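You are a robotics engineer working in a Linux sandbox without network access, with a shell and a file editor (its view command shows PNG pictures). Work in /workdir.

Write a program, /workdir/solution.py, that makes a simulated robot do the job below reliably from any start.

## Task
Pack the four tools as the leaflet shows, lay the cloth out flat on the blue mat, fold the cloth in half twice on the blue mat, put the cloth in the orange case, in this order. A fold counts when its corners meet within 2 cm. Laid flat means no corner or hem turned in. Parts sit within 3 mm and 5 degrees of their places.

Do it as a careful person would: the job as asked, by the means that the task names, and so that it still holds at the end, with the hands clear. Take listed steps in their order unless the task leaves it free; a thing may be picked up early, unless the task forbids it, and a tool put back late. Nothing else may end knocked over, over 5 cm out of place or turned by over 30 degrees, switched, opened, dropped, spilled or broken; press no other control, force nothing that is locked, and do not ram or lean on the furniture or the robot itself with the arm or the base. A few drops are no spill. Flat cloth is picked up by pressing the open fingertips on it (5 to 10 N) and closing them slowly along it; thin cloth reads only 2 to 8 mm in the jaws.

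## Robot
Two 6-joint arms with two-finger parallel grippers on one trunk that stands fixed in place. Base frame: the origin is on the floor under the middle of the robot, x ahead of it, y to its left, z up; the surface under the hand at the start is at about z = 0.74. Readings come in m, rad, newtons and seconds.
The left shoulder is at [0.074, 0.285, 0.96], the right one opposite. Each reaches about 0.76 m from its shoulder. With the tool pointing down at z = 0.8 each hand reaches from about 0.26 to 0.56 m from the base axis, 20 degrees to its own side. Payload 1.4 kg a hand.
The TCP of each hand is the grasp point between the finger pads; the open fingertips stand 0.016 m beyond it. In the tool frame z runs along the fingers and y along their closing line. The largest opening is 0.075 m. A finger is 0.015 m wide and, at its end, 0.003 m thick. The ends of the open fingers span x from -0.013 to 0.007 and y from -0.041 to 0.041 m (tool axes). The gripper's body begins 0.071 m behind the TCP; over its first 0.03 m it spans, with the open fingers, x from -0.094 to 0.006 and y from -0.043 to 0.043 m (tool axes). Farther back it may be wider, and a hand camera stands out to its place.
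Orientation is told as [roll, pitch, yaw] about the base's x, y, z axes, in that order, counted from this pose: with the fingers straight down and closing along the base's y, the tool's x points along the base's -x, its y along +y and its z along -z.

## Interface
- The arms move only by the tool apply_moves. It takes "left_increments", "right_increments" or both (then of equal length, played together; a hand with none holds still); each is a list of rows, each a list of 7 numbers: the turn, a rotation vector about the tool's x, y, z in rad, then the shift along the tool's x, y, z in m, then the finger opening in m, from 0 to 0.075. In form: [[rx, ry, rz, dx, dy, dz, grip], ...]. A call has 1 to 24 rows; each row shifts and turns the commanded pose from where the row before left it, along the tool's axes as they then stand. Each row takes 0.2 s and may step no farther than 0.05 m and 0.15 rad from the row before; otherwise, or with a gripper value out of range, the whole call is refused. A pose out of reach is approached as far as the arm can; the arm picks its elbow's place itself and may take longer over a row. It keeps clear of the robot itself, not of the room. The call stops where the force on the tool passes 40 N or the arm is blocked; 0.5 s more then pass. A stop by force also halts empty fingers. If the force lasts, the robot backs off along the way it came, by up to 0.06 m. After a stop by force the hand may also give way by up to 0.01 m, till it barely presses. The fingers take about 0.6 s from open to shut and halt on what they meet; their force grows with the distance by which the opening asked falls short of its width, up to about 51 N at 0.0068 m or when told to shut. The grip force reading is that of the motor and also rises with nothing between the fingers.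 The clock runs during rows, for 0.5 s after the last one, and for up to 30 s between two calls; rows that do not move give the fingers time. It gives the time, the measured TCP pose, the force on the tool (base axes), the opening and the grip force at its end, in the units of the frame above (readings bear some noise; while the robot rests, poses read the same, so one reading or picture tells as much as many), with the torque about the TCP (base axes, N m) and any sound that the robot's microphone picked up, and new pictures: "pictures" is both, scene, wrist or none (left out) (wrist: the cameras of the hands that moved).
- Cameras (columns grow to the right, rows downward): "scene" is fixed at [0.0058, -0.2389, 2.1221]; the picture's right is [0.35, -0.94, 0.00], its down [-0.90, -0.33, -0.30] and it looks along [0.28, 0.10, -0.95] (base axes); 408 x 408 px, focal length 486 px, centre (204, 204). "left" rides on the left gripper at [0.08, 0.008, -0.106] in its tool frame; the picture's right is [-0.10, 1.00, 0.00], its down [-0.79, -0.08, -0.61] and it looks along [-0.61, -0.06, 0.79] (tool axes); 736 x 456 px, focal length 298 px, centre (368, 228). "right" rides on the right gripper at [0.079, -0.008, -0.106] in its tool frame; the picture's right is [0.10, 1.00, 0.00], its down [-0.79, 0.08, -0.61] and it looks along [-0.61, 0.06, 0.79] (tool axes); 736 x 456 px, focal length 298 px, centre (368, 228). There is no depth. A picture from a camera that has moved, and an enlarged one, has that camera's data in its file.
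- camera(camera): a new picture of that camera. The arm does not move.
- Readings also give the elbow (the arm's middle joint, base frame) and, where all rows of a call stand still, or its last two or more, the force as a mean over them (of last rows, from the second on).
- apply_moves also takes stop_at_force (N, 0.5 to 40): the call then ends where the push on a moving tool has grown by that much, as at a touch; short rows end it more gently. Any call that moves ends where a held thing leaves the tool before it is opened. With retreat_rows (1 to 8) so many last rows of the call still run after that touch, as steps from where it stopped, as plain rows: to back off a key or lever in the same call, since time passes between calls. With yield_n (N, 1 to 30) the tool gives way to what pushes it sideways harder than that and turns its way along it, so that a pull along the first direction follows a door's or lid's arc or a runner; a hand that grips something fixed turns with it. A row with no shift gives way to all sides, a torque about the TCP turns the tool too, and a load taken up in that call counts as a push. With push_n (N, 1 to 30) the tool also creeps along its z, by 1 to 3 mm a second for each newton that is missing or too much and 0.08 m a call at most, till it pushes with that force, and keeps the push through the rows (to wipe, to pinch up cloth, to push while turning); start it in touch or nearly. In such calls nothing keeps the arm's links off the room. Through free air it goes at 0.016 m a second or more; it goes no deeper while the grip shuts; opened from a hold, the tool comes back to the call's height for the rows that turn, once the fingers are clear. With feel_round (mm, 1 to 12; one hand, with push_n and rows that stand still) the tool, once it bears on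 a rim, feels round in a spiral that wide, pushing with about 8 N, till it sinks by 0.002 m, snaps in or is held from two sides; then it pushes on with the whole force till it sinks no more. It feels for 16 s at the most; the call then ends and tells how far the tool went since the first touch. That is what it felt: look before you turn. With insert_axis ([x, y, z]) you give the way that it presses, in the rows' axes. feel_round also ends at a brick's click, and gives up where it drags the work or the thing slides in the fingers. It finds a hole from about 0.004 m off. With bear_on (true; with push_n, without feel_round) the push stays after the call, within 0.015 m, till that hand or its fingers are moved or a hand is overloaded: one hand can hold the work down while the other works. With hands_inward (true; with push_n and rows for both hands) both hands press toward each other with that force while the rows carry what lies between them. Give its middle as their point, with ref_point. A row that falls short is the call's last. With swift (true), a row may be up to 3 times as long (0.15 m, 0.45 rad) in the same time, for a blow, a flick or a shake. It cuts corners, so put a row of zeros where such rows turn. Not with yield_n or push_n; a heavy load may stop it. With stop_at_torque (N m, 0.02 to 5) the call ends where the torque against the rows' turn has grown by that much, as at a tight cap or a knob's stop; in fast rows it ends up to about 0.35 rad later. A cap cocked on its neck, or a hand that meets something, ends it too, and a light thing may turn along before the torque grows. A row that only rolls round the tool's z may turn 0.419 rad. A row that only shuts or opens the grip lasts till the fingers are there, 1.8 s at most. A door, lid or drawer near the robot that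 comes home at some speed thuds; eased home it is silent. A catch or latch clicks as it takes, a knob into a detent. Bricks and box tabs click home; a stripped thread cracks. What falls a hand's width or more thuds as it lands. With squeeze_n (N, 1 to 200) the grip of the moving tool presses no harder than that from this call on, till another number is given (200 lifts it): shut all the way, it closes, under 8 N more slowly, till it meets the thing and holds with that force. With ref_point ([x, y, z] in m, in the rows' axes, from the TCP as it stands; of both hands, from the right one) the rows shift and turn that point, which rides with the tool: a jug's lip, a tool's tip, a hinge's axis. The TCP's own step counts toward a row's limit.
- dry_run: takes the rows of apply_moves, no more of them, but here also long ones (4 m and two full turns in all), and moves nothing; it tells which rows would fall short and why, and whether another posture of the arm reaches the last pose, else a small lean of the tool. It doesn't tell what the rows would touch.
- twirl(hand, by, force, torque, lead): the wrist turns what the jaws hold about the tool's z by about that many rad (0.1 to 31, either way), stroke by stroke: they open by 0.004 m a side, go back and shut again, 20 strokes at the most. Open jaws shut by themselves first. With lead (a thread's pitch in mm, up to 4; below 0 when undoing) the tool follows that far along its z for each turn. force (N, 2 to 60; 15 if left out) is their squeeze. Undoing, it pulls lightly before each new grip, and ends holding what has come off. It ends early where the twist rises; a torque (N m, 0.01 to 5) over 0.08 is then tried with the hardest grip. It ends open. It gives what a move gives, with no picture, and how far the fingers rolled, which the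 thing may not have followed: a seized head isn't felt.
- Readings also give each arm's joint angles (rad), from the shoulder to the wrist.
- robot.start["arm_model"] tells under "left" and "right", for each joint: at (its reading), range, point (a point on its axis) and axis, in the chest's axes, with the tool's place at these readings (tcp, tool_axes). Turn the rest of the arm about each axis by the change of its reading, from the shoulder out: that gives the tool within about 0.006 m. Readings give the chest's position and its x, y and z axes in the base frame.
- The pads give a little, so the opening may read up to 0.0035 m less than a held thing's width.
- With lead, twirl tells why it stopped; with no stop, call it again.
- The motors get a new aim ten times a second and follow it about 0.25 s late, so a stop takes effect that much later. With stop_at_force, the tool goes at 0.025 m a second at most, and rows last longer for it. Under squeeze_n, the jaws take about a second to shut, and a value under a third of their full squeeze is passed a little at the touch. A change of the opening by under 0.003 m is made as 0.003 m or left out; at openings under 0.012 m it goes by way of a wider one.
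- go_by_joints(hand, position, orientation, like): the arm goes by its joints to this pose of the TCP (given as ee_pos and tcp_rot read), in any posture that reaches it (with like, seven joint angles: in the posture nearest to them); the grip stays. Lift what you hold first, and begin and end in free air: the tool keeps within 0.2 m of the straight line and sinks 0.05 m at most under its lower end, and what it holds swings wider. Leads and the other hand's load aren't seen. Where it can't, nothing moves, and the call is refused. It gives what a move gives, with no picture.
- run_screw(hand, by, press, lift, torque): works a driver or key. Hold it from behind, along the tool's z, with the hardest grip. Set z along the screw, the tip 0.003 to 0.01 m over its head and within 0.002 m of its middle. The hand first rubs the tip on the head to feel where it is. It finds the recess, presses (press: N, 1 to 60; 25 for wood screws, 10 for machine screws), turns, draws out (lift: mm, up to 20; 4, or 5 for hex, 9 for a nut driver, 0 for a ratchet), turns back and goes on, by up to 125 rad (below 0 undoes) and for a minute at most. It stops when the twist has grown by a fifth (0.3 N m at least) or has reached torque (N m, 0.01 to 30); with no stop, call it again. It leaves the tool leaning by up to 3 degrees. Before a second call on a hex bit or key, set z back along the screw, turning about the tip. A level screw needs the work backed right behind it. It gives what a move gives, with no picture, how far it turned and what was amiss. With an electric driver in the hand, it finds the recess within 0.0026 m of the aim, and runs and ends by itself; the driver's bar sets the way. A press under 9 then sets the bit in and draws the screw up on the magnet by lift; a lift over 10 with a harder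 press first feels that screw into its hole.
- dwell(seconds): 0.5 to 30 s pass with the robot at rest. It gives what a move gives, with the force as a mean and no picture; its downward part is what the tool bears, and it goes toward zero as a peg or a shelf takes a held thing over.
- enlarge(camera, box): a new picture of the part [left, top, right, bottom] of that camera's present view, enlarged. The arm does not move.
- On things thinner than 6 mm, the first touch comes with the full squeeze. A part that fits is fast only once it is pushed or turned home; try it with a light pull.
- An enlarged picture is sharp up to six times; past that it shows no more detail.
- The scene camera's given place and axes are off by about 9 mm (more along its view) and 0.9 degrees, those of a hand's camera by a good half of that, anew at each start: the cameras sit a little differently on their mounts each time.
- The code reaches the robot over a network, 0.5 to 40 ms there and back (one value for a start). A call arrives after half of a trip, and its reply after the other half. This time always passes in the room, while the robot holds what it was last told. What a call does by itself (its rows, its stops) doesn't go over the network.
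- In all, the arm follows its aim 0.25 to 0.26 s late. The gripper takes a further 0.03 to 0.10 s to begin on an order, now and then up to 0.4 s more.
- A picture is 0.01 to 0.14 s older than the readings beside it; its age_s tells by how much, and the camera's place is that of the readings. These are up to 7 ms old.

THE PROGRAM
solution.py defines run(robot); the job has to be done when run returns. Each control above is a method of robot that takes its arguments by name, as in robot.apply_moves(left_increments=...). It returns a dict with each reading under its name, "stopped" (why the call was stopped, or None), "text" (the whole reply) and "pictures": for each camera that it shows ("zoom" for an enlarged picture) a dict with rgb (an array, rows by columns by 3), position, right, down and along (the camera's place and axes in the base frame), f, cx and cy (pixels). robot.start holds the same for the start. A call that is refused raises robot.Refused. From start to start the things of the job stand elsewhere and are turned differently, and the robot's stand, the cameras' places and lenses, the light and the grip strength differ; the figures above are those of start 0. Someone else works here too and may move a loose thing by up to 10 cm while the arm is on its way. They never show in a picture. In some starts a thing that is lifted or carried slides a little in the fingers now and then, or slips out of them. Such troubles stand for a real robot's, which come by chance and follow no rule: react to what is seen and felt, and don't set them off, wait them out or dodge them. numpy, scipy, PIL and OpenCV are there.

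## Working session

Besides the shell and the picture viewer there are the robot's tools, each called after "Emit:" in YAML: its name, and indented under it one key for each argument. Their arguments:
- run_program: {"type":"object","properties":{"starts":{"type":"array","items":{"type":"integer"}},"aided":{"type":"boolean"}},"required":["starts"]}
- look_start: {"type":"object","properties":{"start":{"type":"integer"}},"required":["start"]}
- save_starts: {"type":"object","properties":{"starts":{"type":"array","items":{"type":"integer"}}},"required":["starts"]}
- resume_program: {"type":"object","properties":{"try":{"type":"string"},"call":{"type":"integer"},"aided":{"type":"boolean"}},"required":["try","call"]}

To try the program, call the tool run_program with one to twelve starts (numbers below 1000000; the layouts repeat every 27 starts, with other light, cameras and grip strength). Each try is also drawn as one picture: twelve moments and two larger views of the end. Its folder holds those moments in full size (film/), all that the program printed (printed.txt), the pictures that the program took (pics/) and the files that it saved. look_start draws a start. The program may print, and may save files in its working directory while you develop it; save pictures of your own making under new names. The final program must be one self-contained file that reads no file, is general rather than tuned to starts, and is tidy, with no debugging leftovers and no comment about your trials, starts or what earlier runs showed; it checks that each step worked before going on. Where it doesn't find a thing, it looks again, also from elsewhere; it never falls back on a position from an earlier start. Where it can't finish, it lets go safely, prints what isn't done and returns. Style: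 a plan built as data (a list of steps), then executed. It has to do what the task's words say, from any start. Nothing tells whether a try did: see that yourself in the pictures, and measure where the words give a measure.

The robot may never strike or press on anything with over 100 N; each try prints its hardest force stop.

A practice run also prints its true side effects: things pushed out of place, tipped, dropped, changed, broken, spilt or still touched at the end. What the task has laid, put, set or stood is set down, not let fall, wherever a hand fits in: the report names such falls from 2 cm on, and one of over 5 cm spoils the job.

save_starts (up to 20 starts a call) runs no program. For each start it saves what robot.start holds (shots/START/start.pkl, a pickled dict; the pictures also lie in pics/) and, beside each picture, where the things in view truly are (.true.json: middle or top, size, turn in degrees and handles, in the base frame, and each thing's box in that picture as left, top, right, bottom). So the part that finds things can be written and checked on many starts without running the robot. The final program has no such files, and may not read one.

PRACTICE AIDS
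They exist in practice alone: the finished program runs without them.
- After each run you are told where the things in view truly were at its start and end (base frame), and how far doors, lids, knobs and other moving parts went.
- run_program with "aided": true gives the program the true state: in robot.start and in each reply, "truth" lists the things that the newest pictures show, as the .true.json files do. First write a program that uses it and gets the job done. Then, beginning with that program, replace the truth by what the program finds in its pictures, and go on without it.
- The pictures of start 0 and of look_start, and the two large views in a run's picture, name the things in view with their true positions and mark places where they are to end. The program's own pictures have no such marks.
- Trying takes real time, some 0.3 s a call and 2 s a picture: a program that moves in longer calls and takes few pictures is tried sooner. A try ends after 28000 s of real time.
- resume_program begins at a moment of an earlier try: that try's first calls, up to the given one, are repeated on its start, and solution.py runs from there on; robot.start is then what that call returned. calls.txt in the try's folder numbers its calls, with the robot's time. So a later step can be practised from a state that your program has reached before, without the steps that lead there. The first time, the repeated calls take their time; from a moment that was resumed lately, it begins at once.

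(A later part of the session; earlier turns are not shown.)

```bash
s=s.replace("def travel(self, goals, **options):","def travel(self, goals, rest=0, parking=False):").replace('options.get("parking")','parking').replace('rest=options.get("rest", 0)','rest=rest')
open('src/40_rig.py','w').write(s)
s=open('src/30_arm.py').read()
s=s.replace("def holds_cloth(self):","def holding(self):")
open('src/30_arm.py','w').write(s)
E
cat > src/70_cloth.py <<'E'
# ------------------------------------------------------- handling the cloth

HEM = 0.008
AHEAD = np.array([1.0, 0.0])
PINCH_TRIES = ((0.040, 8.5), (0.048, 10.0), (0.058, 10.0))


class Pinch:
    """A place to take the cloth, closing along a line give or take play.

    From a side, the outer finger stands just inside spot and does all the closing; else spot is their middle.
    The fingers may stand up to leeway from there so as to be wholly on the cloth.
    """

    def __init__(self, hand, spot, closing, wide_side=(0, 0), from_side=False, play=0.5, leeway=0.012):
        self.hand, self.spot, self.closing, self.wide_side = hand, spot, closing, np.asarray(wide_side)
        self.from_side, self.play, self.leeway = from_side, play, leeway

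    def middle(self, width):
        return self.spot + self.from_side * self.closing * (width / 2 + HEM)

    def pose(self, middle, heading, tilt):
        R = aim(heading, tilt)
        return at(np.broadcast_to(middle, R.shape[:-2] + (2,)), MAT_Z + 0.0075 * np.abs(np.sin(tilt))) - TIP * R[..., 2], R

    def draw(self, R, width):
        """The hand's shift while it closes, which leaves the inner finger and the cloth under it at rest."""
        return self.from_side * np.sign(R[..., :2, 1] @ self.closing)[..., None] * R[..., 1] * width / 2

    def awkwardness(self, heading, tilt):
        turn = wrap(heading - bearing(left_of(self.closing)), np.pi)
        return 0.4 * (turn / self.play) ** 2 + tilt ** 2 + 0.5 * (norm(self.wide_side) - along(heading) @ self.wide_side)


def plan_pinches(rig, sheet, pinches, width=PINCH_TRIES[0][0]):
    """Poses by hand for one pinch or for two at once, and how awkward they are; None if there are none."""
    middles = [pinch.middle(width) for pinch in pinches]

    def poses(angles):
        return {pinch.hand: pinch.pose(middles[k], *parts(angles[..., k, :])) for k, pinch in enumerate(pinches)}

    def lack(angles):
        postures, strain = {}, 0
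        for pinch, (p, R) in zip(pinches, poses(angles).values()):
            arm = rig.arms[pinch.hand]
            q = postures[pinch.hand] = arm.joints_for(np.array([p + 0.035 * UP, p, p + pinch.draw(R, width)]), R)
            strain += np.maximum(1 - joint_room(arm.strained(q[1:], -10 * UP)).min(0) / 0.04, 0)
        return rig.lack(postures, width, gap=0.014, slack=0.05).max(0) + strain

    def cost(angles):
        return 6 * lack(angles) ** 2 + sum(pinch.awkwardness(*parts(angles[..., k, :])) for k, pinch in enumerate(pinches))

    choices = [[(bearing(pinch.closing) + side * np.pi / 2, tilt) for side in (-1, 1) for tilt in (-0.45, -0.2, 0, 0.2, 0.45)]
               for pinch in pinches]
    best = minimise(cost, list(itertools.product(*choices)), [[pinch.play, 0.2] for pinch in pinches], count=60)
    for k, pinch in enumerate(pinches):
        tips = middles[k] + np.outer([-0.5, 0.5], left_of(along(best[k, 0]))) * (width + 0.003)
        middles[k] = middles[k] + sheet.footing(tips, along(best[k, 0]), pinch.leeway)
    if lack(best) > 0.6:
        best = minimise(cost, [best], 0.08, rounds=3, count=60)
    DBG.log("plan", np.round(np.degrees(best)).tolist(), round(lack(best), 2), round(cost(best), 2))  #dbg
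    return (poses(best), cost(best)) if lack(best) < 0.8 and cost(best) < 7 else None


def press_down(rig, poses, newtons, exactly=False):
    """From just above, set the fingertips down at poses and press."""
    if exactly:
        rig.trace([{hand: (p + 0.012 * UP, R, None) for hand, (p, R) in poses.items()}], step=0.02)
        rig.settle({hand: (p + 0.012 * UP, R) for hand, (p, R) in poses.items()}, 0.002, 2)
    rig.trace([{hand: (p + 0.004 * UP, R, None) for hand, (p, R) in poses.items()},
               {hand: (*rig.arms[hand].pressing(p, R, newtons), None) for hand, (p, R) in poses.items()}],
              step=0.014, rest=1)
    DBG.log("pressed", {h: np.round((rig.arms[h].pose[0] - poses[h][0]) * 1000).tolist() for h in poses})  #dbg


def take_cloth(rig, sheet, pinches, tries=PINCH_TRIES, exactly=False):
    """Pinch the cloth and lift it a little. Gives, by hand, the spot of the cloth that the fingertips hold."""
    held = {}
    for width, force in tries:
        plan = plan_pinches(rig, sheet, pinches, width)
        if plan is None:
            break
        poses = plan[0]
        rig.travel({hand: (p + 0.035 * UP, R, width) for hand, (p, R) in poses.items()})
        for hand, (p, R) in poses.items():
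            if sheet.differs(rig.look(hand, learn=False), p[:2]):
                raise Trouble("the cloth has been moved")
        press_down(rig, poses, force, exactly)
        draws = {pinch.hand: pinch.draw(poses[pinch.hand][1], width) for pinch in pinches}
        shut = {hand: (*rig.arms[hand].pressing(p + draws[hand], R, force, 100 * draws[hand]), 0.0)
                for hand, (p, R) in poses.items()}
        for _ in range(3):
            if rig.trace([shut], rows=7, rest=3):
                break
        DBG.log("shut", {h: (rig.arms[h].opening, np.round((rig.arms[h].pose[0] - poses[h][0] - draws[h]) * 1000).tolist()) for h in poses})  #dbg
        tips = {hand: rig.arms[hand].tip[:2] for hand in poses}
        rig.shift(poses, 0.025 * UP, step=0.02, rest=1)
        DBG.log("PINCH", width, {h: (rig.arms[h].opening, np.round(np.degrees(attitude(R)[:2])).tolist(), np.round(p[:2], 3).tolist()) for h, (p, R) in poses.items()})  #dbg
        held.update({hand: tips[hand] for hand in poses if rig.arms[hand].holding})
        pinches = [pinch for pinch in pinches if pinch.hand not in held]
        if not pinches:
            return held
    raise Trouble("the cloth could not be pinched")


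def carry_cloth(rig, stops, **options):
    """Take the cloth through stops of {hand: (fingertips, heading)}."""
    rig.carry([{hand: (tip, (heading, 0, 0)) for hand, (tip, heading) in stop.items()} for stop in stops], **options)
    if not all(rig.arms[hand].holding for hand in stops[0]):
        raise Trouble("the cloth slipped out of the fingers")


def lay_out(rig, depth, end, way, across, slack=None, floor=0.024):
    """Let the cloth hang to a depth between the hands, and draw it out along way till their middle is at end.

    The left hand ends to the across side. Unless a slack is given, the cloth is pulled till it is taut.
    """
    def hands_line():
        return (rig.arms["left"].tip - rig.arms["right"].tip)[:2]

    def stop(point, span, share=1.0):
        half = at(along(bearing(line) + share * turn) * span / 2, 0.0)
        return {hand: (point + SIDE[hand] * half, headings[hand] + share * turn) for hand in SIDE}

    middle, line = (rig.arms["left"].tip + rig.arms["right"].tip) / 2, hands_line()
    turn = wrap(bearing(across) - bearing(line))
    headings = {hand: attitude(arm.pose[1])[0] for hand, arm in rig.arms.items()}
    span = norm(line) - (slack or 0.0)
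    start = end - way * (depth + 0.06)
    start[0] = np.clip(start[0], 0.235 + abs(across[0]) * span / 2, rig.mat[0] + 0.21 - abs(across[0]) * span / 2)
    top = MAT_Z + depth + 0.045
    carry_cloth(rig, [stop(at(middle[:2] + (start - middle[:2]) * u ** 2, middle[2] + (top - middle[2]) * np.sin(u * np.pi / 2)),
                           span, min(1.0, 1.3 * u)) for u in np.linspace(0.15, 1, 6)], rest=2)
    for _ in range(4 * (slack is None)):
        span = norm(hands_line()) + 0.055
        carry_cloth(rig, [stop(at(start, top), span)], step=0.012, rest=1)
        DBG.log("stretch", round(span, 3), round(norm(hands_line()), 3))  #dbg
        if span - norm(hands_line()) > 0.024 or span > 1.4 * CLOTH:
            span = norm(hands_line()) + 0.016
            break
    DBG.cloth("hung")  #dbg
    carry_cloth(rig, [stop(at(start + share * (end - start), MAT_Z + z), span) for share, z in (
        (0.0, depth + 0.02), (0.3, 0.72 * depth), (0.6, 0.36 * depth + floor / 3), (0.87, floor + 0.006), (1.0, floor))],
        step=0.028)
    DBG.cloth("laid")  #dbg
    return norm(hands_line())


def topple_ridge(rig, hands, outward, **options):
    """Open so that the inner finger stays and then brushes the pinched ridge over."""
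    rig.shift(hands, at(0.02 * outward, 0.0), grip=0.04, rows=4, rest=1, **options)
    rig.shift(hands, at(0.025 * outward, 0.006), at(0.03 * outward, 0.06), step=0.018, **options)
    DBG.cloth("released")  #dbg


def press_hem_flat(rig, sheet, outward, width=0.046, force=6.0):
    """Set the pinched corners down, press them, and open while drawing them outward."""
    stroke = (width / 2 + 0.025) * outward
    starts = {hand: arm.tip[:2] - 0.012 * outward for hand, arm in rig.arms.items()}
    plan = plan_pinches(rig, sheet, [Pinch(hand, start + stroke, outward, -8 * rig.arms[hand].pose[1][:2, 0], play=0.6, leeway=0.0)
                                     for hand, start in starts.items()], width)
    if plan is None:
        return topple_ridge(rig, SIDE, outward)
    rig.trace([{hand: (*rig.arms[hand].pressing(p - at(stroke, 0.0), R, force), 0.0) for hand, (p, R) in plan[0].items()}],
              step=0.012, rest=1)
    rig.trace([{hand: (*rig.arms[hand].pressing(p, R, force, 2.0 * outward), width) for hand, (p, R) in plan[0].items()}],
              rows=8, rest=2)
    rig.shift(SIDE, 0.06 * UP, step=0.025)
    DBG.cloth("released")  #dbg


def stroke_cloth(rig, sheet, touch, length, width, force=5.5):
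    """Press the open fingertips on the cloth and draw them along, toward their wide side or away from it."""
    way = left_of(touch.closing)
    plan = plan_pinches(rig, sheet, [touch], width)
    if plan is None:
        return False
    arm, (p, R) = rig.arms[touch.hand], plan[0][touch.hand]
    if joint_room(arm.strained(arm.joints_for(p + at(length * way, 0.0), R), at(force * way, -force))) < 0:
        return False
    rig.travel({touch.hand: (p + 0.035 * UP, R, width)})
    press_down(rig, plan[0], force, exactly=True)
    start, pull = arm.tip[:2], 0.6 * force
    for _ in range(3):
        rig.go(touch.hand, *arm.pressing(p + at(length * way, 0.0), R, force, pull * way), step=0.012, rest=1)
        short = length - (arm.tip[:2] - start) @ way
        DBG.log("stroke", round(length, 3), round(short, 3))  #dbg
        if short < 0.004:
            break
        pull += min(150 * short, 2.5)
    rig.shift([touch.hand], 0.035 * UP, step=0.025)
    DBG.cloth("stroked")  #dbg
    return True


def put_cloth_down(rig):
    """Lower whatever the hands still hold of the cloth onto the mat and let go."""
    for hand, arm in rig.arms.items():
        if arm.holding:
            near_mat = np.clip(arm.tip[:2], rig.mat[:2] - [0.08, 0.12], rig.mat[:2] + [0.12, 0.2])
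            if not rig.arms[OTHER[hand]].holding and arm.tip[2] > 0.82:
                rig.park(OTHER[hand])
            stops = np.linspace(arm.tip, at(near_mat if arm.tip[2] > 0.82 else arm.tip, MAT_Z + 0.02), 5)[1:]
            rig.carry([{hand: (tip, (attitude(arm.pose[1])[0], 0, 0))} for tip in stops])
            rig.set_grip(hand, 0.03, rest=1)
            rig.shift([hand], 0.07 * UP)


def patch_of_table(middle, half_x, half_y):
    spots = at(middle, MAT_Z) + box(np.linspace(-half_x, half_x, 5), np.linspace(-half_y, half_y, 5), (0,))
    return spots[spots[:, 0] > 0.19]


def complete_sheet(rig, views, hands):
    """The cloth's outline, with more views of whatever part of it is hidden."""
    sheet = Sheet(views)
    for _ in range(2):
        if len(sheet.hidden) < 12:
            break
        spots = at(sheet.hidden[::len(sheet.hidden) // 12], MAT_Z)
        hand = min(hands, key=lambda h: norm(spots.mean(0) - shoulder(h)))
        sheet = Sheet(sheet.views + [rig.survey(hand, spots, (0.25, 0.45), upright=2)])
    return sheet


def watch_mat(rig):
    """The cloth's outline as both hands see it from above the mat's near side."""
    poses, _ = rig.posed({hand: ([0.31, 0.8 * rig.mat[1] + 0.115 * SIDE[hand], 1.0], (0, 0, 0)) for hand in SIDE},
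                         {hand: (None, DOWN) for hand in SIDE})
    rig.travel({hand: (*pose, 0.0) for hand, pose in poses.items()}, rest=1)
    views = [rig.look(hand) for hand in SIDE]
    try:
        return complete_sheet(rig, views, SIDE)
    except Trouble:
        return find_cloth(rig)


def watch_patch(rig, hand, patch):
    """The cloth's outline on a patch of the table, from two sides."""
    view = rig.survey(hand, patch, (0.25, 0.45), upright=2)
    return Sheet([view, rig.survey(hand, patch, (0.25, 0.45), upright=2, away_from=[view.p])])


def find_cloth(rig):
    """Look for the cloth beside the mat and on it."""
    rig.park("right")
    for shift in ([0.0, 0.33], [0.0, 0.05], [0.1, 0.45], [-0.05, 0.55]):
        view = rig.survey("left", patch_of_table(rig.mat[:2] + shift, 0.15, 0.17), (0.3, 0.5), upright=2)
        try:
            rough = Sheet([view])
        except Trouble:
            continue
        spots = at(rough.rim[::len(rough.rim) // 20], MAT_Z)
        return complete_sheet(rig, [view, rig.survey("left", spots, (0.3, 0.5), upright=2, away_from=[view.p])], ["left"])
    raise Trouble("the cloth is nowhere to be seen")


# -------------------------------------------------------- spreading the cloth

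def site_on_mat(rig, wanted, half):
    """The place nearest to a wanted one at which a thing of some half size lies on the mat."""
    play = np.maximum(MAT_HALF - half - 0.014, 0)
    return np.clip(wanted, rig.mat[:2] - play, rig.mat[:2] + play)


def cloth_site(rig):
    return site_on_mat(rig, [0.40, max(0.0, 0.02 + rig.mat[1] / 2)], CLOTH / 2)


def hem_pinch(hand, corner, other_end, inward):
    """A pinch at one end of an edge whose ridge runs along that edge."""
    return Pinch(hand, corner + 0.014 * unit(other_end - corner), inward, 0.3 * unit(other_end - corner),
                 from_side=True, leeway=0.024)


def lay_by_hem(rig, sheet, way, site):
    """Lay the cloth, held at both ends of an edge, around a site. Gives the side that trailed."""
    hem = 0.048
    lay_out(rig, CLOTH - hem, site + way * (CLOTH / 2 - hem - 0.012), way, left_of(AHEAD))
    press_hem_flat(rig, sheet, way)
    return -way


def open_crumple(rig, sheet, tried):
    """Find an edge of a crumpled cloth and lay it out by that edge. Gives the side that trailed.

    Drawn out by a tip, the cloth ends in a corner; spread between tip and corner, a third corner trails.
    """
    rig.park("right")
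    tips = sorted(sheet.corners(), key=lambda c: min(c.flaw, 0.9 + 0.5 * c.angle) - 8 * norm(c.point - sheet.middle)
                  + sum(norm(c.point - spot) < 0.03 for spot in tried))
    pinches = (Pinch("left", tip.point + 0.02 * tip.inward, left_of(tip.inward), -0.3 * tip.inward, play=1.0) for tip in tips)
    pinch = next((pinch for pinch in pinches if plan_pinches(rig, sheet, [pinch])), None)
    if pinch is None:
        raise Trouble("no tip of the cloth is in reach")
    tried.append(pinch.spot)
    take_cloth(rig, sheet, [pinch])
    left, y = rig.arms["left"], max(rig.mat[1] - 0.17, -0.13)
    heading = attitude(left.pose[1])[0]
    carry_cloth(rig, [{"left": stop} for stop in (
        (at(left.tip, 0.86), heading), ((0.18 + left.tip[0] / 2, left.tip[1], 1.02), heading / 2),
        ((0.36, (left.tip[1] + y) / 2, 1.13), 0.0), ((0.33, y + 0.04, 1.16), -0.3), ((0.32, y, 1.15), -0.4))], rest=2)
    carry_cloth(rig, [{"left": stop} for stop in (
        ((0.34, y + 0.07, 1.09), -0.2), ((0.38, y + 0.19, 0.99), 0.3), ((0.42, y + 0.3, 0.87), 0.8), ((0.45, y + 0.39, 0.77), 1.2))])
    DBG.cloth("drawn")  #dbg

    sheet = watch_patch(rig, "right", patch_of_table([0.35, y + 0.1], 0.09, 0.11))
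    tail = Corner(sheet, int(norm(sheet.rim - left.tip[:2]).argmax()))
    side = int(tail.lengths[1] > tail.lengths[0])
    edge = tail.stretches[side]
    spot = edge[min(len(edge) - 8, 25)] if len(edge) > 20 else tail.point
    inward = unit(unit(left.tip[:2] - spot) + (1 - 2 * side) * left_of(unit(edge[-1] - edge[0])))
    take_cloth(rig, sheet, [Pinch("right", spot + 0.02 * inward, left_of(inward), play=1.2, leeway=0.016)])
    y = max(rig.mat[1] + 0.03, 0.02)
    span = lay_out(rig, 0.22, np.array([0.30, y]), -AHEAD, left_of(AHEAD))
    topple_ridge(rig, ["right"], -AHEAD)

    sheet = watch_patch(rig, "right", patch_of_table([0.46, y], 0.09, 0.13))
    corners = [c for c in sheet.corners() if norm(c.point - left.tip[:2]) > 0.15] or sheet.corners()
    apex = max(corners, key=lambda c: c.point[0] - 0.015 * min(c.flaw, 2) + 0.2 * min(norm(c.point - left.tip[:2]), CLOTH))
    DBG.log("apex", round(span, 3), np.round(apex.point, 3), round(apex.flaw, 1))  #dbg
    take_cloth(rig, sheet, [hem_pinch("right", apex.point, left.tip[:2], left_of(unit(left.tip[:2] - apex.point)))])
    return lay_by_hem(rig, sheet, AHEAD, np.array([0.41, cloth_site(rig)[1]]))


def likely_edges(sheet, trailing):
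    """Pairs of corners, with the cloth on their left, likeliest to be the ends of an edge first."""
    hindmost = (sheet.rim @ trailing).max()
    edges = []
    for first, second in itertools.permutations(sheet.corners(), 2):
        ends = np.array([first.point, second.point])
        length, inward = norm(ends[1] - ends[0]), left_of(unit(ends[1] - ends[0]))
        beyond = ((ends[0] - sheet.rim) @ inward).max()
        doubt = (abs(length - CLOTH) + 1.5 * beyond + 0.015 * (min(first.flaw, 2.5) + min(second.flaw, 2.5))
                 + 0.15 * (hindmost - ends @ trailing).sum())
        if length > 0.19 and doubt < 0.24:
            edges.append((doubt, ends))
    return [ends for _, ends in sorted(edges, key=lambda edge: edge[0])]


def lay_by_edge(rig, sheet, trailing):
    """Lift the cloth by both ends of an edge and lay it on its site. Gives the side that trailed, or None."""
    for ends in likely_edges(sheet, trailing)[:4]:
        inward = left_of(unit(ends[1] - ends[0]))
        shares = [(("right", "left"), AHEAD), (("left", "right"), -AHEAD)][::1 if inward[0] < 0 else -1]
        for hands, way in shares[:1 if abs(inward[0]) > 0.6 else 2]:
            pinches = [hem_pinch(hands[k], ends[k], ends[1 - k], inward) for k in (0, 1)]
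            if plan_pinches(rig, sheet, pinches):
                DBG.log("edge", np.round(ends, 3).tolist(), way[0])  #dbg
                take_cloth(rig, sheet, pinches)
                return lay_by_hem(rig, sheet, way, cloth_site(rig))
    return None


def dents_of(rig, sheet):
    """Where the outline falls short of a whole square, deepest first: (depth, spot on the rim, way out).

    None if the outline is far from a square that lies on the mat and is turned like it.
    """
    frame = sheet.frame()
    sides = np.roll(frame, -1, 0) - frame
    dents = []
    for corner, side, before in zip(frame, sides, np.roll(sides, 1, 0)):
        outward = unit(unit(before) - unit(side))
        spot = sheet.rim[(sheet.rim @ outward).argmax()]
        dents.append(((corner - spot) @ outward + 0.002, spot, outward))
        line, outward = np.linspace(corner, corner + side, 21)[3:-3], -left_of(unit(side))
        depths = -sheet.depth(line)
        dents.append((0.8 * depths.max(), line[depths.argmax()] - depths.max() * outward, outward))
    spill = (np.abs(place((0, 0, -rig.mat[2]), sheet.rim - rig.mat[:2])) - MAT_HALF).max()
    DBG.log("flat?", np.round(norm(sides[:2]), 3), np.round([d[0] * 1000 for d in dents]).astype(int), round(sheet.area / CLOTH ** 2, 3), round(spill, 3), round(bearing(sides[0]), 2))  #dbg
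    if (np.abs(norm(sides) / CLOTH - 1.005).max() > 0.04 or sheet.area < 0.88 * CLOTH ** 2 or spill > 0.003
            or abs(wrap(bearing(sides[0]), np.pi / 2)) > 0.2):
        return None
    return sorted((dent for dent in dents if dent[0] > 0.012), key=lambda dent: -dent[0])


def smooth_dents(rig, sheet, dents):
    for depth, spot, outward in dents[:3]:
        for hand in sorted(SIDE, key=lambda hand: norm(spot - shoulder(hand)[:2])):
            if rig.arms[OTHER[hand]].tip[2] < 0.9 or norm(rig.arms[OTHER[hand]].tip[:2] - spot) < 0.2:
                rig.park(OTHER[hand])
            touch = Pinch(hand, spot - 0.016 * outward, -left_of(outward), play=2.0, leeway=0.01)
            if stroke_cloth(rig, sheet, touch, min(1.2 * depth + 0.006, 0.05), 0.004):
                break


def spread_cloth(rig, sheet=None, trailing=None):
    tried, smoothed = [], 0
    sheet = sheet or find_cloth(rig)
    for _ in range(12):
        dents = dents_of(rig, sheet)
        if dents == [] and sheet.area > 0.95 * CLOTH ** 2:
            return sheet
        try:
            if dents and smoothed < 2 and dents[0][0] < 0.04:
                smoothed += 1
                smooth_dents(rig, sheet, dents)
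            else:
                smoothed = 0
                trailing = None if trailing is None else lay_by_edge(rig, sheet, trailing)
                if trailing is None:
                    trailing = open_crumple(rig, sheet, tried)
        except Trouble as trouble:
            DBG.log("TROUBLE", trouble, where(trouble))  #dbg
            put_cloth_down(rig)
            trailing = AHEAD if trailing is None else trailing
        sheet = watch_mat(rig)
        DBG.checkpoint(sheet_views=[v.n for v in sheet.views], trailing=trailing)  #dbg
    raise Trouble("the cloth does not lie flat")


E
python - <<'E'
s=open('/workdir/dev/src/40_rig.py').read()
a=s.index('    def settle(');b=s.index('    def look(')
s=s[:a]+'''    def settle(self, poses, within=0.0008, tries=4):
        """Correct the commands till the hands truly rest at their poses."""
        for _ in range(tries):
            tracks = {}
            for hand, (p, R) in poses.items():
                arm = self.arms[hand]
                shift, turn = p - arm.pose[0], log_rot(R @ arm.pose[1].T)
                DBG.log("settle", hand, np.round(shift * 1000, 1), np.round(np.degrees(turn), 1))  #dbg
                if norm(shift) > within or norm(turn) > 20 * within:
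                    share = min(0.9, 0.03 / (norm(shift) + 1e-9), 0.1 / (norm(turn) + 1e-9))
                    tracks[hand] = [(arm.command[0] + share * shift, exp_rot(share * turn) @ arm.command[1], arm.grip)]
            if not tracks:
                break
            self.follow(tracks)

'''+s[b:]
open('/workdir/dev/src/40_rig.py','w').write(s)
s=open('/workdir/dev/src/60_sheet.py').read()
s=s.replace("def footing(self, tips, sideways, reach=0.03):","def footing(self, tips, sideways, reach):")
open('/workdir/dev/src/60_sheet.py','w').write(s)
E
python build.py --lib; cat > q2.py <<'E'
from tools import *
import mock,time
m=mock.Mock(18);os.chdir('/tmp/mock');rig=Rig(m)
class S0:
    def footing(s,*a): return np.zeros(2)
def setup(mat):
    rig.mat=np.r_[mat,0];rig.blocks['leaflet']=Block([mat[0]+0.33,mat[1],0],(0.0965,0.21),1.005,lean=0.4);rig.blocks['case']=Block([mat[0]-0.035,mat[1]-0.335,0],(0.143,0.106),0.776)
    rig.blocks['packed']=Block([mat[0]+0.067,mat[1]-0.335,0],(0.025,0.095),0.85)
def ev(mat,th,ws):
    across=along(np.pi/2+th);way=-left_of(across)*ws;half=np.abs(across)*0.154+np.abs(way)*0.077
    out=[]
    s=site_on_mat(rig,[0.385,0.02+mat[1]/3],half);end=s+way*0.062;start=end-way*0.2;start[0]=np.clip(start[0],0.235+abs(across[0])*0.14,mat[0]+0.21-abs(across[0])*0.14)
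    best=None
    for hs in itertools.product((1,-1),repeat=2):
        L=[];c=0
        for pt,z in((start,0.925),(end+0.03*way,0.752)):
            w={h:(at(pt+SIDE[h]*across*0.14,z),(k*np.pi/2+th,0,0)) for h,k in zip(SIDE,hs)}
            P,l=rig.posed(w,{h:(None,aim(*x[1])) for h,x in w.items()});d=[np.degrees(norm(log_rot(P[h][1].T@aim(*w[h][1])))) for h in SIDE];L+=[round(l,1),int(max(d))];c+=6*l*l+sum(np.radians(d)**2)
        if best is None or c<best[0]: best=c,hs,L
    ln=way if way[1]>0 else -way
    p=plan_pinches(rig,S0(),[Pinch(h,s+SIDE[h]*ln*0.068,left_of(ln),-0.5*SIDE[h]*ln,play=0.15) for h in SIDE])
    return f'{best[0]:.1f} {best[1]} {best[2]} f2 {p[1] if p else 99:.1f}'
for mat in([0.41,0.01],[0.36,0.11],[0.41,0.11],[0.46,0.06],[0.36,-0.09],[0.41,-0.04]):
    setup(mat);print(mat)
    for th in(-80,-65,-50,50,65,80): print('  ',th,' | '.join(ev(mat,np.radians(th),ws) for ws in(1,-1)))
E
time python q2.py
```

```text
[0.41, 0.01]
   -80 0.5 (1, 1) [np.float64(0.0), 26, np.float64(0.0), 23] f2 0.3 | 1.7 (1, 1) [np.float64(0.0), 37, np.float64(0.3), 44] f2 0.3
   -65 0.3 (1, 1) [np.float64(0.0), 16, np.float64(0.0), 18] f2 0.3 | 1.4 (1, 1) [np.float64(0.1), 35, np.float64(0.1), 46] f2 0.3
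   -50 0.0 (-1, 1) [np.float64(0.0), 7, np.float64(0.0), 4] f2 0.3 | 0.6 (-1, 1) [np.float64(0.0), 23, np.float64(0.0), 33] f2 0.3
   50 0.0 (-1, 1) [np.float64(0.0), 4, np.float64(0.0), 9] f2 0.3 | 0.5 (-1, 1) [np.float64(0.0), 28, np.float64(0.0), 22] f2 0.3
   65 0.2 (-1, -1) [np.float64(0.0), 8, np.float64(0.0), 24] f2 0.3 | 0.7 (-1, 1) [np.float64(0.0), 33, np.float64(0.0), 30] f2 0.3
   80 0.4 (-1, -1) [np.float64(0.0), 13, np.float64(0.0), 30] f2 0.3 | 1.3 (-1, -1) [np.float64(0.0), 43, np.float64(0.1), 39] f2 0.3
[0.36, 0.11]
   -80 0.6 (1, 1) [np.float64(0.1), 32, np.float64(0.0), 20] f2 0.8 | 2.8 (1, 1) [np.float64(0.0), 33, np.float64(0.5), 45] f2 0.8
   -65 0.4 (1, 1) [np.float64(0.0), 26, np.float64(0.0), 22] f2 0.9 | 3.2 (1, 1) [np.float64(0.0), 30, np.float64(0.6), 46] f2 0.9
   -50 0.2 (-1, 1) [np.float64(0.0), 18, np.float64(0.0), 4] f2 0.3 | 1.7 (1, 1) [np.float64(0.0), 23, np.float64(0.3), 50] f2 0.3
   50 0.1 (-1, 1) [np.float64(0.0), 0, np.float64(0.0), 14] f2 0.4 | 0.4 (-1, 1) [np.float64(0.0), 32, np.float64(0.0), 11] f2 0.4
   65 0.2 (-1, -1) [np.float64(0.0), 6, np.float64(0.0), 23] f2 0.3 | 0.7 (-1, 1) [np.float64(0.0), 34, np.float64(0.2), 21] f2 0.3
   80 0.5 (-1, -1) [np.float64(0.0), 15, np.float64(0.0), 33] f2 0.3 | 1.1 (-1, 1) [np.float64(0.0), 39, np.float64(0.2), 25] f2 0.3
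[0.41, 0.11]
   -80 0.5 (1, -1) [np.float64(0.0), 24, np.float64(0.0), 22] f2 0.8 | 2.1 (1, 1) [np.float64(0.0), 35, np.float64(0.4), 43] f2 0.8
   -65 0.3 (1, 1) [np.float64(0.0), 26, np.float64(0.0), 16] f2 0.8 | 1.8 (1, 1) [np.float64(0.0), 33, np.float64(0.3), 43] f2 0.8
   -50 0.1 (1, 1) [np.float64(0.0), 18, np.float64(0.0), 7] f2 0.3 | 1.0 (1, 1) [np.float64(0.0), 26, np.float64(0.1), 46] f2 0.3
   50 0.1 (-1, 1) [np.float64(0.0), 0, np.float64(0.0), 17] f2 0.3 | 0.4 (-1, 1) [np.float64(0.0), 35, np.float64(0.0), 9] f2 0.3
   65 0.2 (-1, 1) [np.float64(0.0), 14, np.float64(0.0), 20] f2 0.3 | 0.7 (-1, 1) [np.float64(0.0), 38, np.float64(0.0), 20] f2 0.3
   80 0.5 (-1, -1) [np.float64(0.0), 15, np.float64(0.0), 32] f2 0.3 | 1.0 (-1, 1) [np.float64(0.0), 41, np.float64(0.0), 30] f2 0.3
[0.46, 0.06]
   -80 0.7 (1, 1) [np.float64(0.0), 29, np.float64(0.0), 29] f2 0.6 | 1.1 (1, 1) [np.float64(0.0), 46, np.float64(0.0), 29] f2 0.6
   -65 0.5 (1, 1) [np.float64(0.0), 20, np.float64(0.0), 27] f2 0.7 | 1.1 (1, 1) [np.float64(0.0), 47, np.float64(0.0), 30] f2 0.7
   -50 0.1 (-1, 1) [np.float64(0.0), 12, np.float64(0.0), 12] f2 0.3 | 0.6 (-1, 1) [np.float64(0.0), 31, np.float64(0.0), 24] f2 0.3
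   50 0.2 (-1, 1) [np.float64(0.0), 4, np.float64(0.0), 21] f2 0.3 | 0.6 (-1, 1) [np.float64(0.0), 42, np.float64(0.0), 3] f2 0.3
   65 0.4 (-1, 1) [np.float64(0.0), 19, np.float64(0.0), 27] f2 0.3 | 0.7 (-1, 1) [np.float64(0.0), 43, np.float64(0.0), 13] f2 0.3
   80 0.7 (-1, -1) [np.float64(0.0), 19, np.float64(0.0), 40] f2 0.3 | 1.2 (-1, 1) [np.float64(0.0), 46, np.float64(0.0), 30] f2 0.3
[0.36, -0.09]
   -80 0.4 (1, 1) [np.float64(0.0), 20, np.float64(0.0), 26] f2 0.3 | 1.8 (-1, 1) [np.float64(0.1), 32, np.float64(0.2), 49] f2 0.3
   -65 0.2 (1, 1) [np.float64(0.0), 9, np.float64(0.0), 22] f2 0.3 | 0.8 (-1, 1) [np.float64(0.0), 30, np.float64(0.1), 34] f2 0.3
   -50 0.0 (-1, 1) [np.float64(0.0), 0, np.float64(0.0), 12] f2 0.3 | 0.4 (-1, 1) [np.float64(0.0), 31, np.float64(0.1), 10] f2 0.3
   50 0.1 (-1, 1) [np.float64(0.0), 14, np.float64(0.0), 5] f2 0.3 | 0.9 (-1, -1) [np.float64(0.0), 25, np.float64(0.0), 46] f2 0.3
   65 0.3 (-1, -1) [np.float64(0.0), 20, np.float64(0.0), 15] f2 0.3 | 2.3 (-1, 1) [np.float64(0.0), 22, np.float64(0.4), 56] f2 0.3
   80 0.5 (-1, -1) [np.float64(0.0), 26, np.float64(0.0), 22] f2 0.3 | 2.6 (-1, -1) [np.float64(0.0), 39, np.float64(0.4), 59] f2 0.3
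[0.41, -0.04]
   -80 0.4 (1, 1) [np.float64(0.0), 23, np.float64(0.0), 24] f2 0.3 | 2.2 (1, 1) [np.float64(0.0), 39, np.float64(0.4), 51] f2 0.3
   -65 0.2 (1, 1) [np.float64(0.1), 13, np.float64(0.0), 20] f2 0.3 | 1.1 (1, 1) [np.float64(0.0), 37, np.float64(0.1), 40] f2 0.3
   -50 0.0 (-1, 1) [np.float64(0.0), 7, np.float64(0.0), 7] f2 0.3 | 0.5 (-1, 1) [np.float64(0.0), 26, np.float64(0.0), 25] f2 0.3
   50 0.0 (-1, 1) [np.float64(0.0), 7, np.float64(0.0), 6] f2 0.3 | 0.6 (-1, 1) [np.float64(0.0), 26, np.float64(0.0), 31] f2 0.3
   65 0.2 (-1, 1) [np.float64(0.0), 19, np.float64(0.0), 15] f2 0.3 | 0.8 (-1, 1) [np.float64(0.0), 30, np.float64(0.1), 35] f2 0.3
   80 0.4 (-1, -1) [np.float64(0.0), 18, np.float64(0.0), 27] f2 0.3 | 1.6 (-1, -1) [np.float64(0.0), 41, np.float64(0.2), 46] f2 0.3
real	0m49.590s
user	0m47.954s
sys	0m1.152s
```

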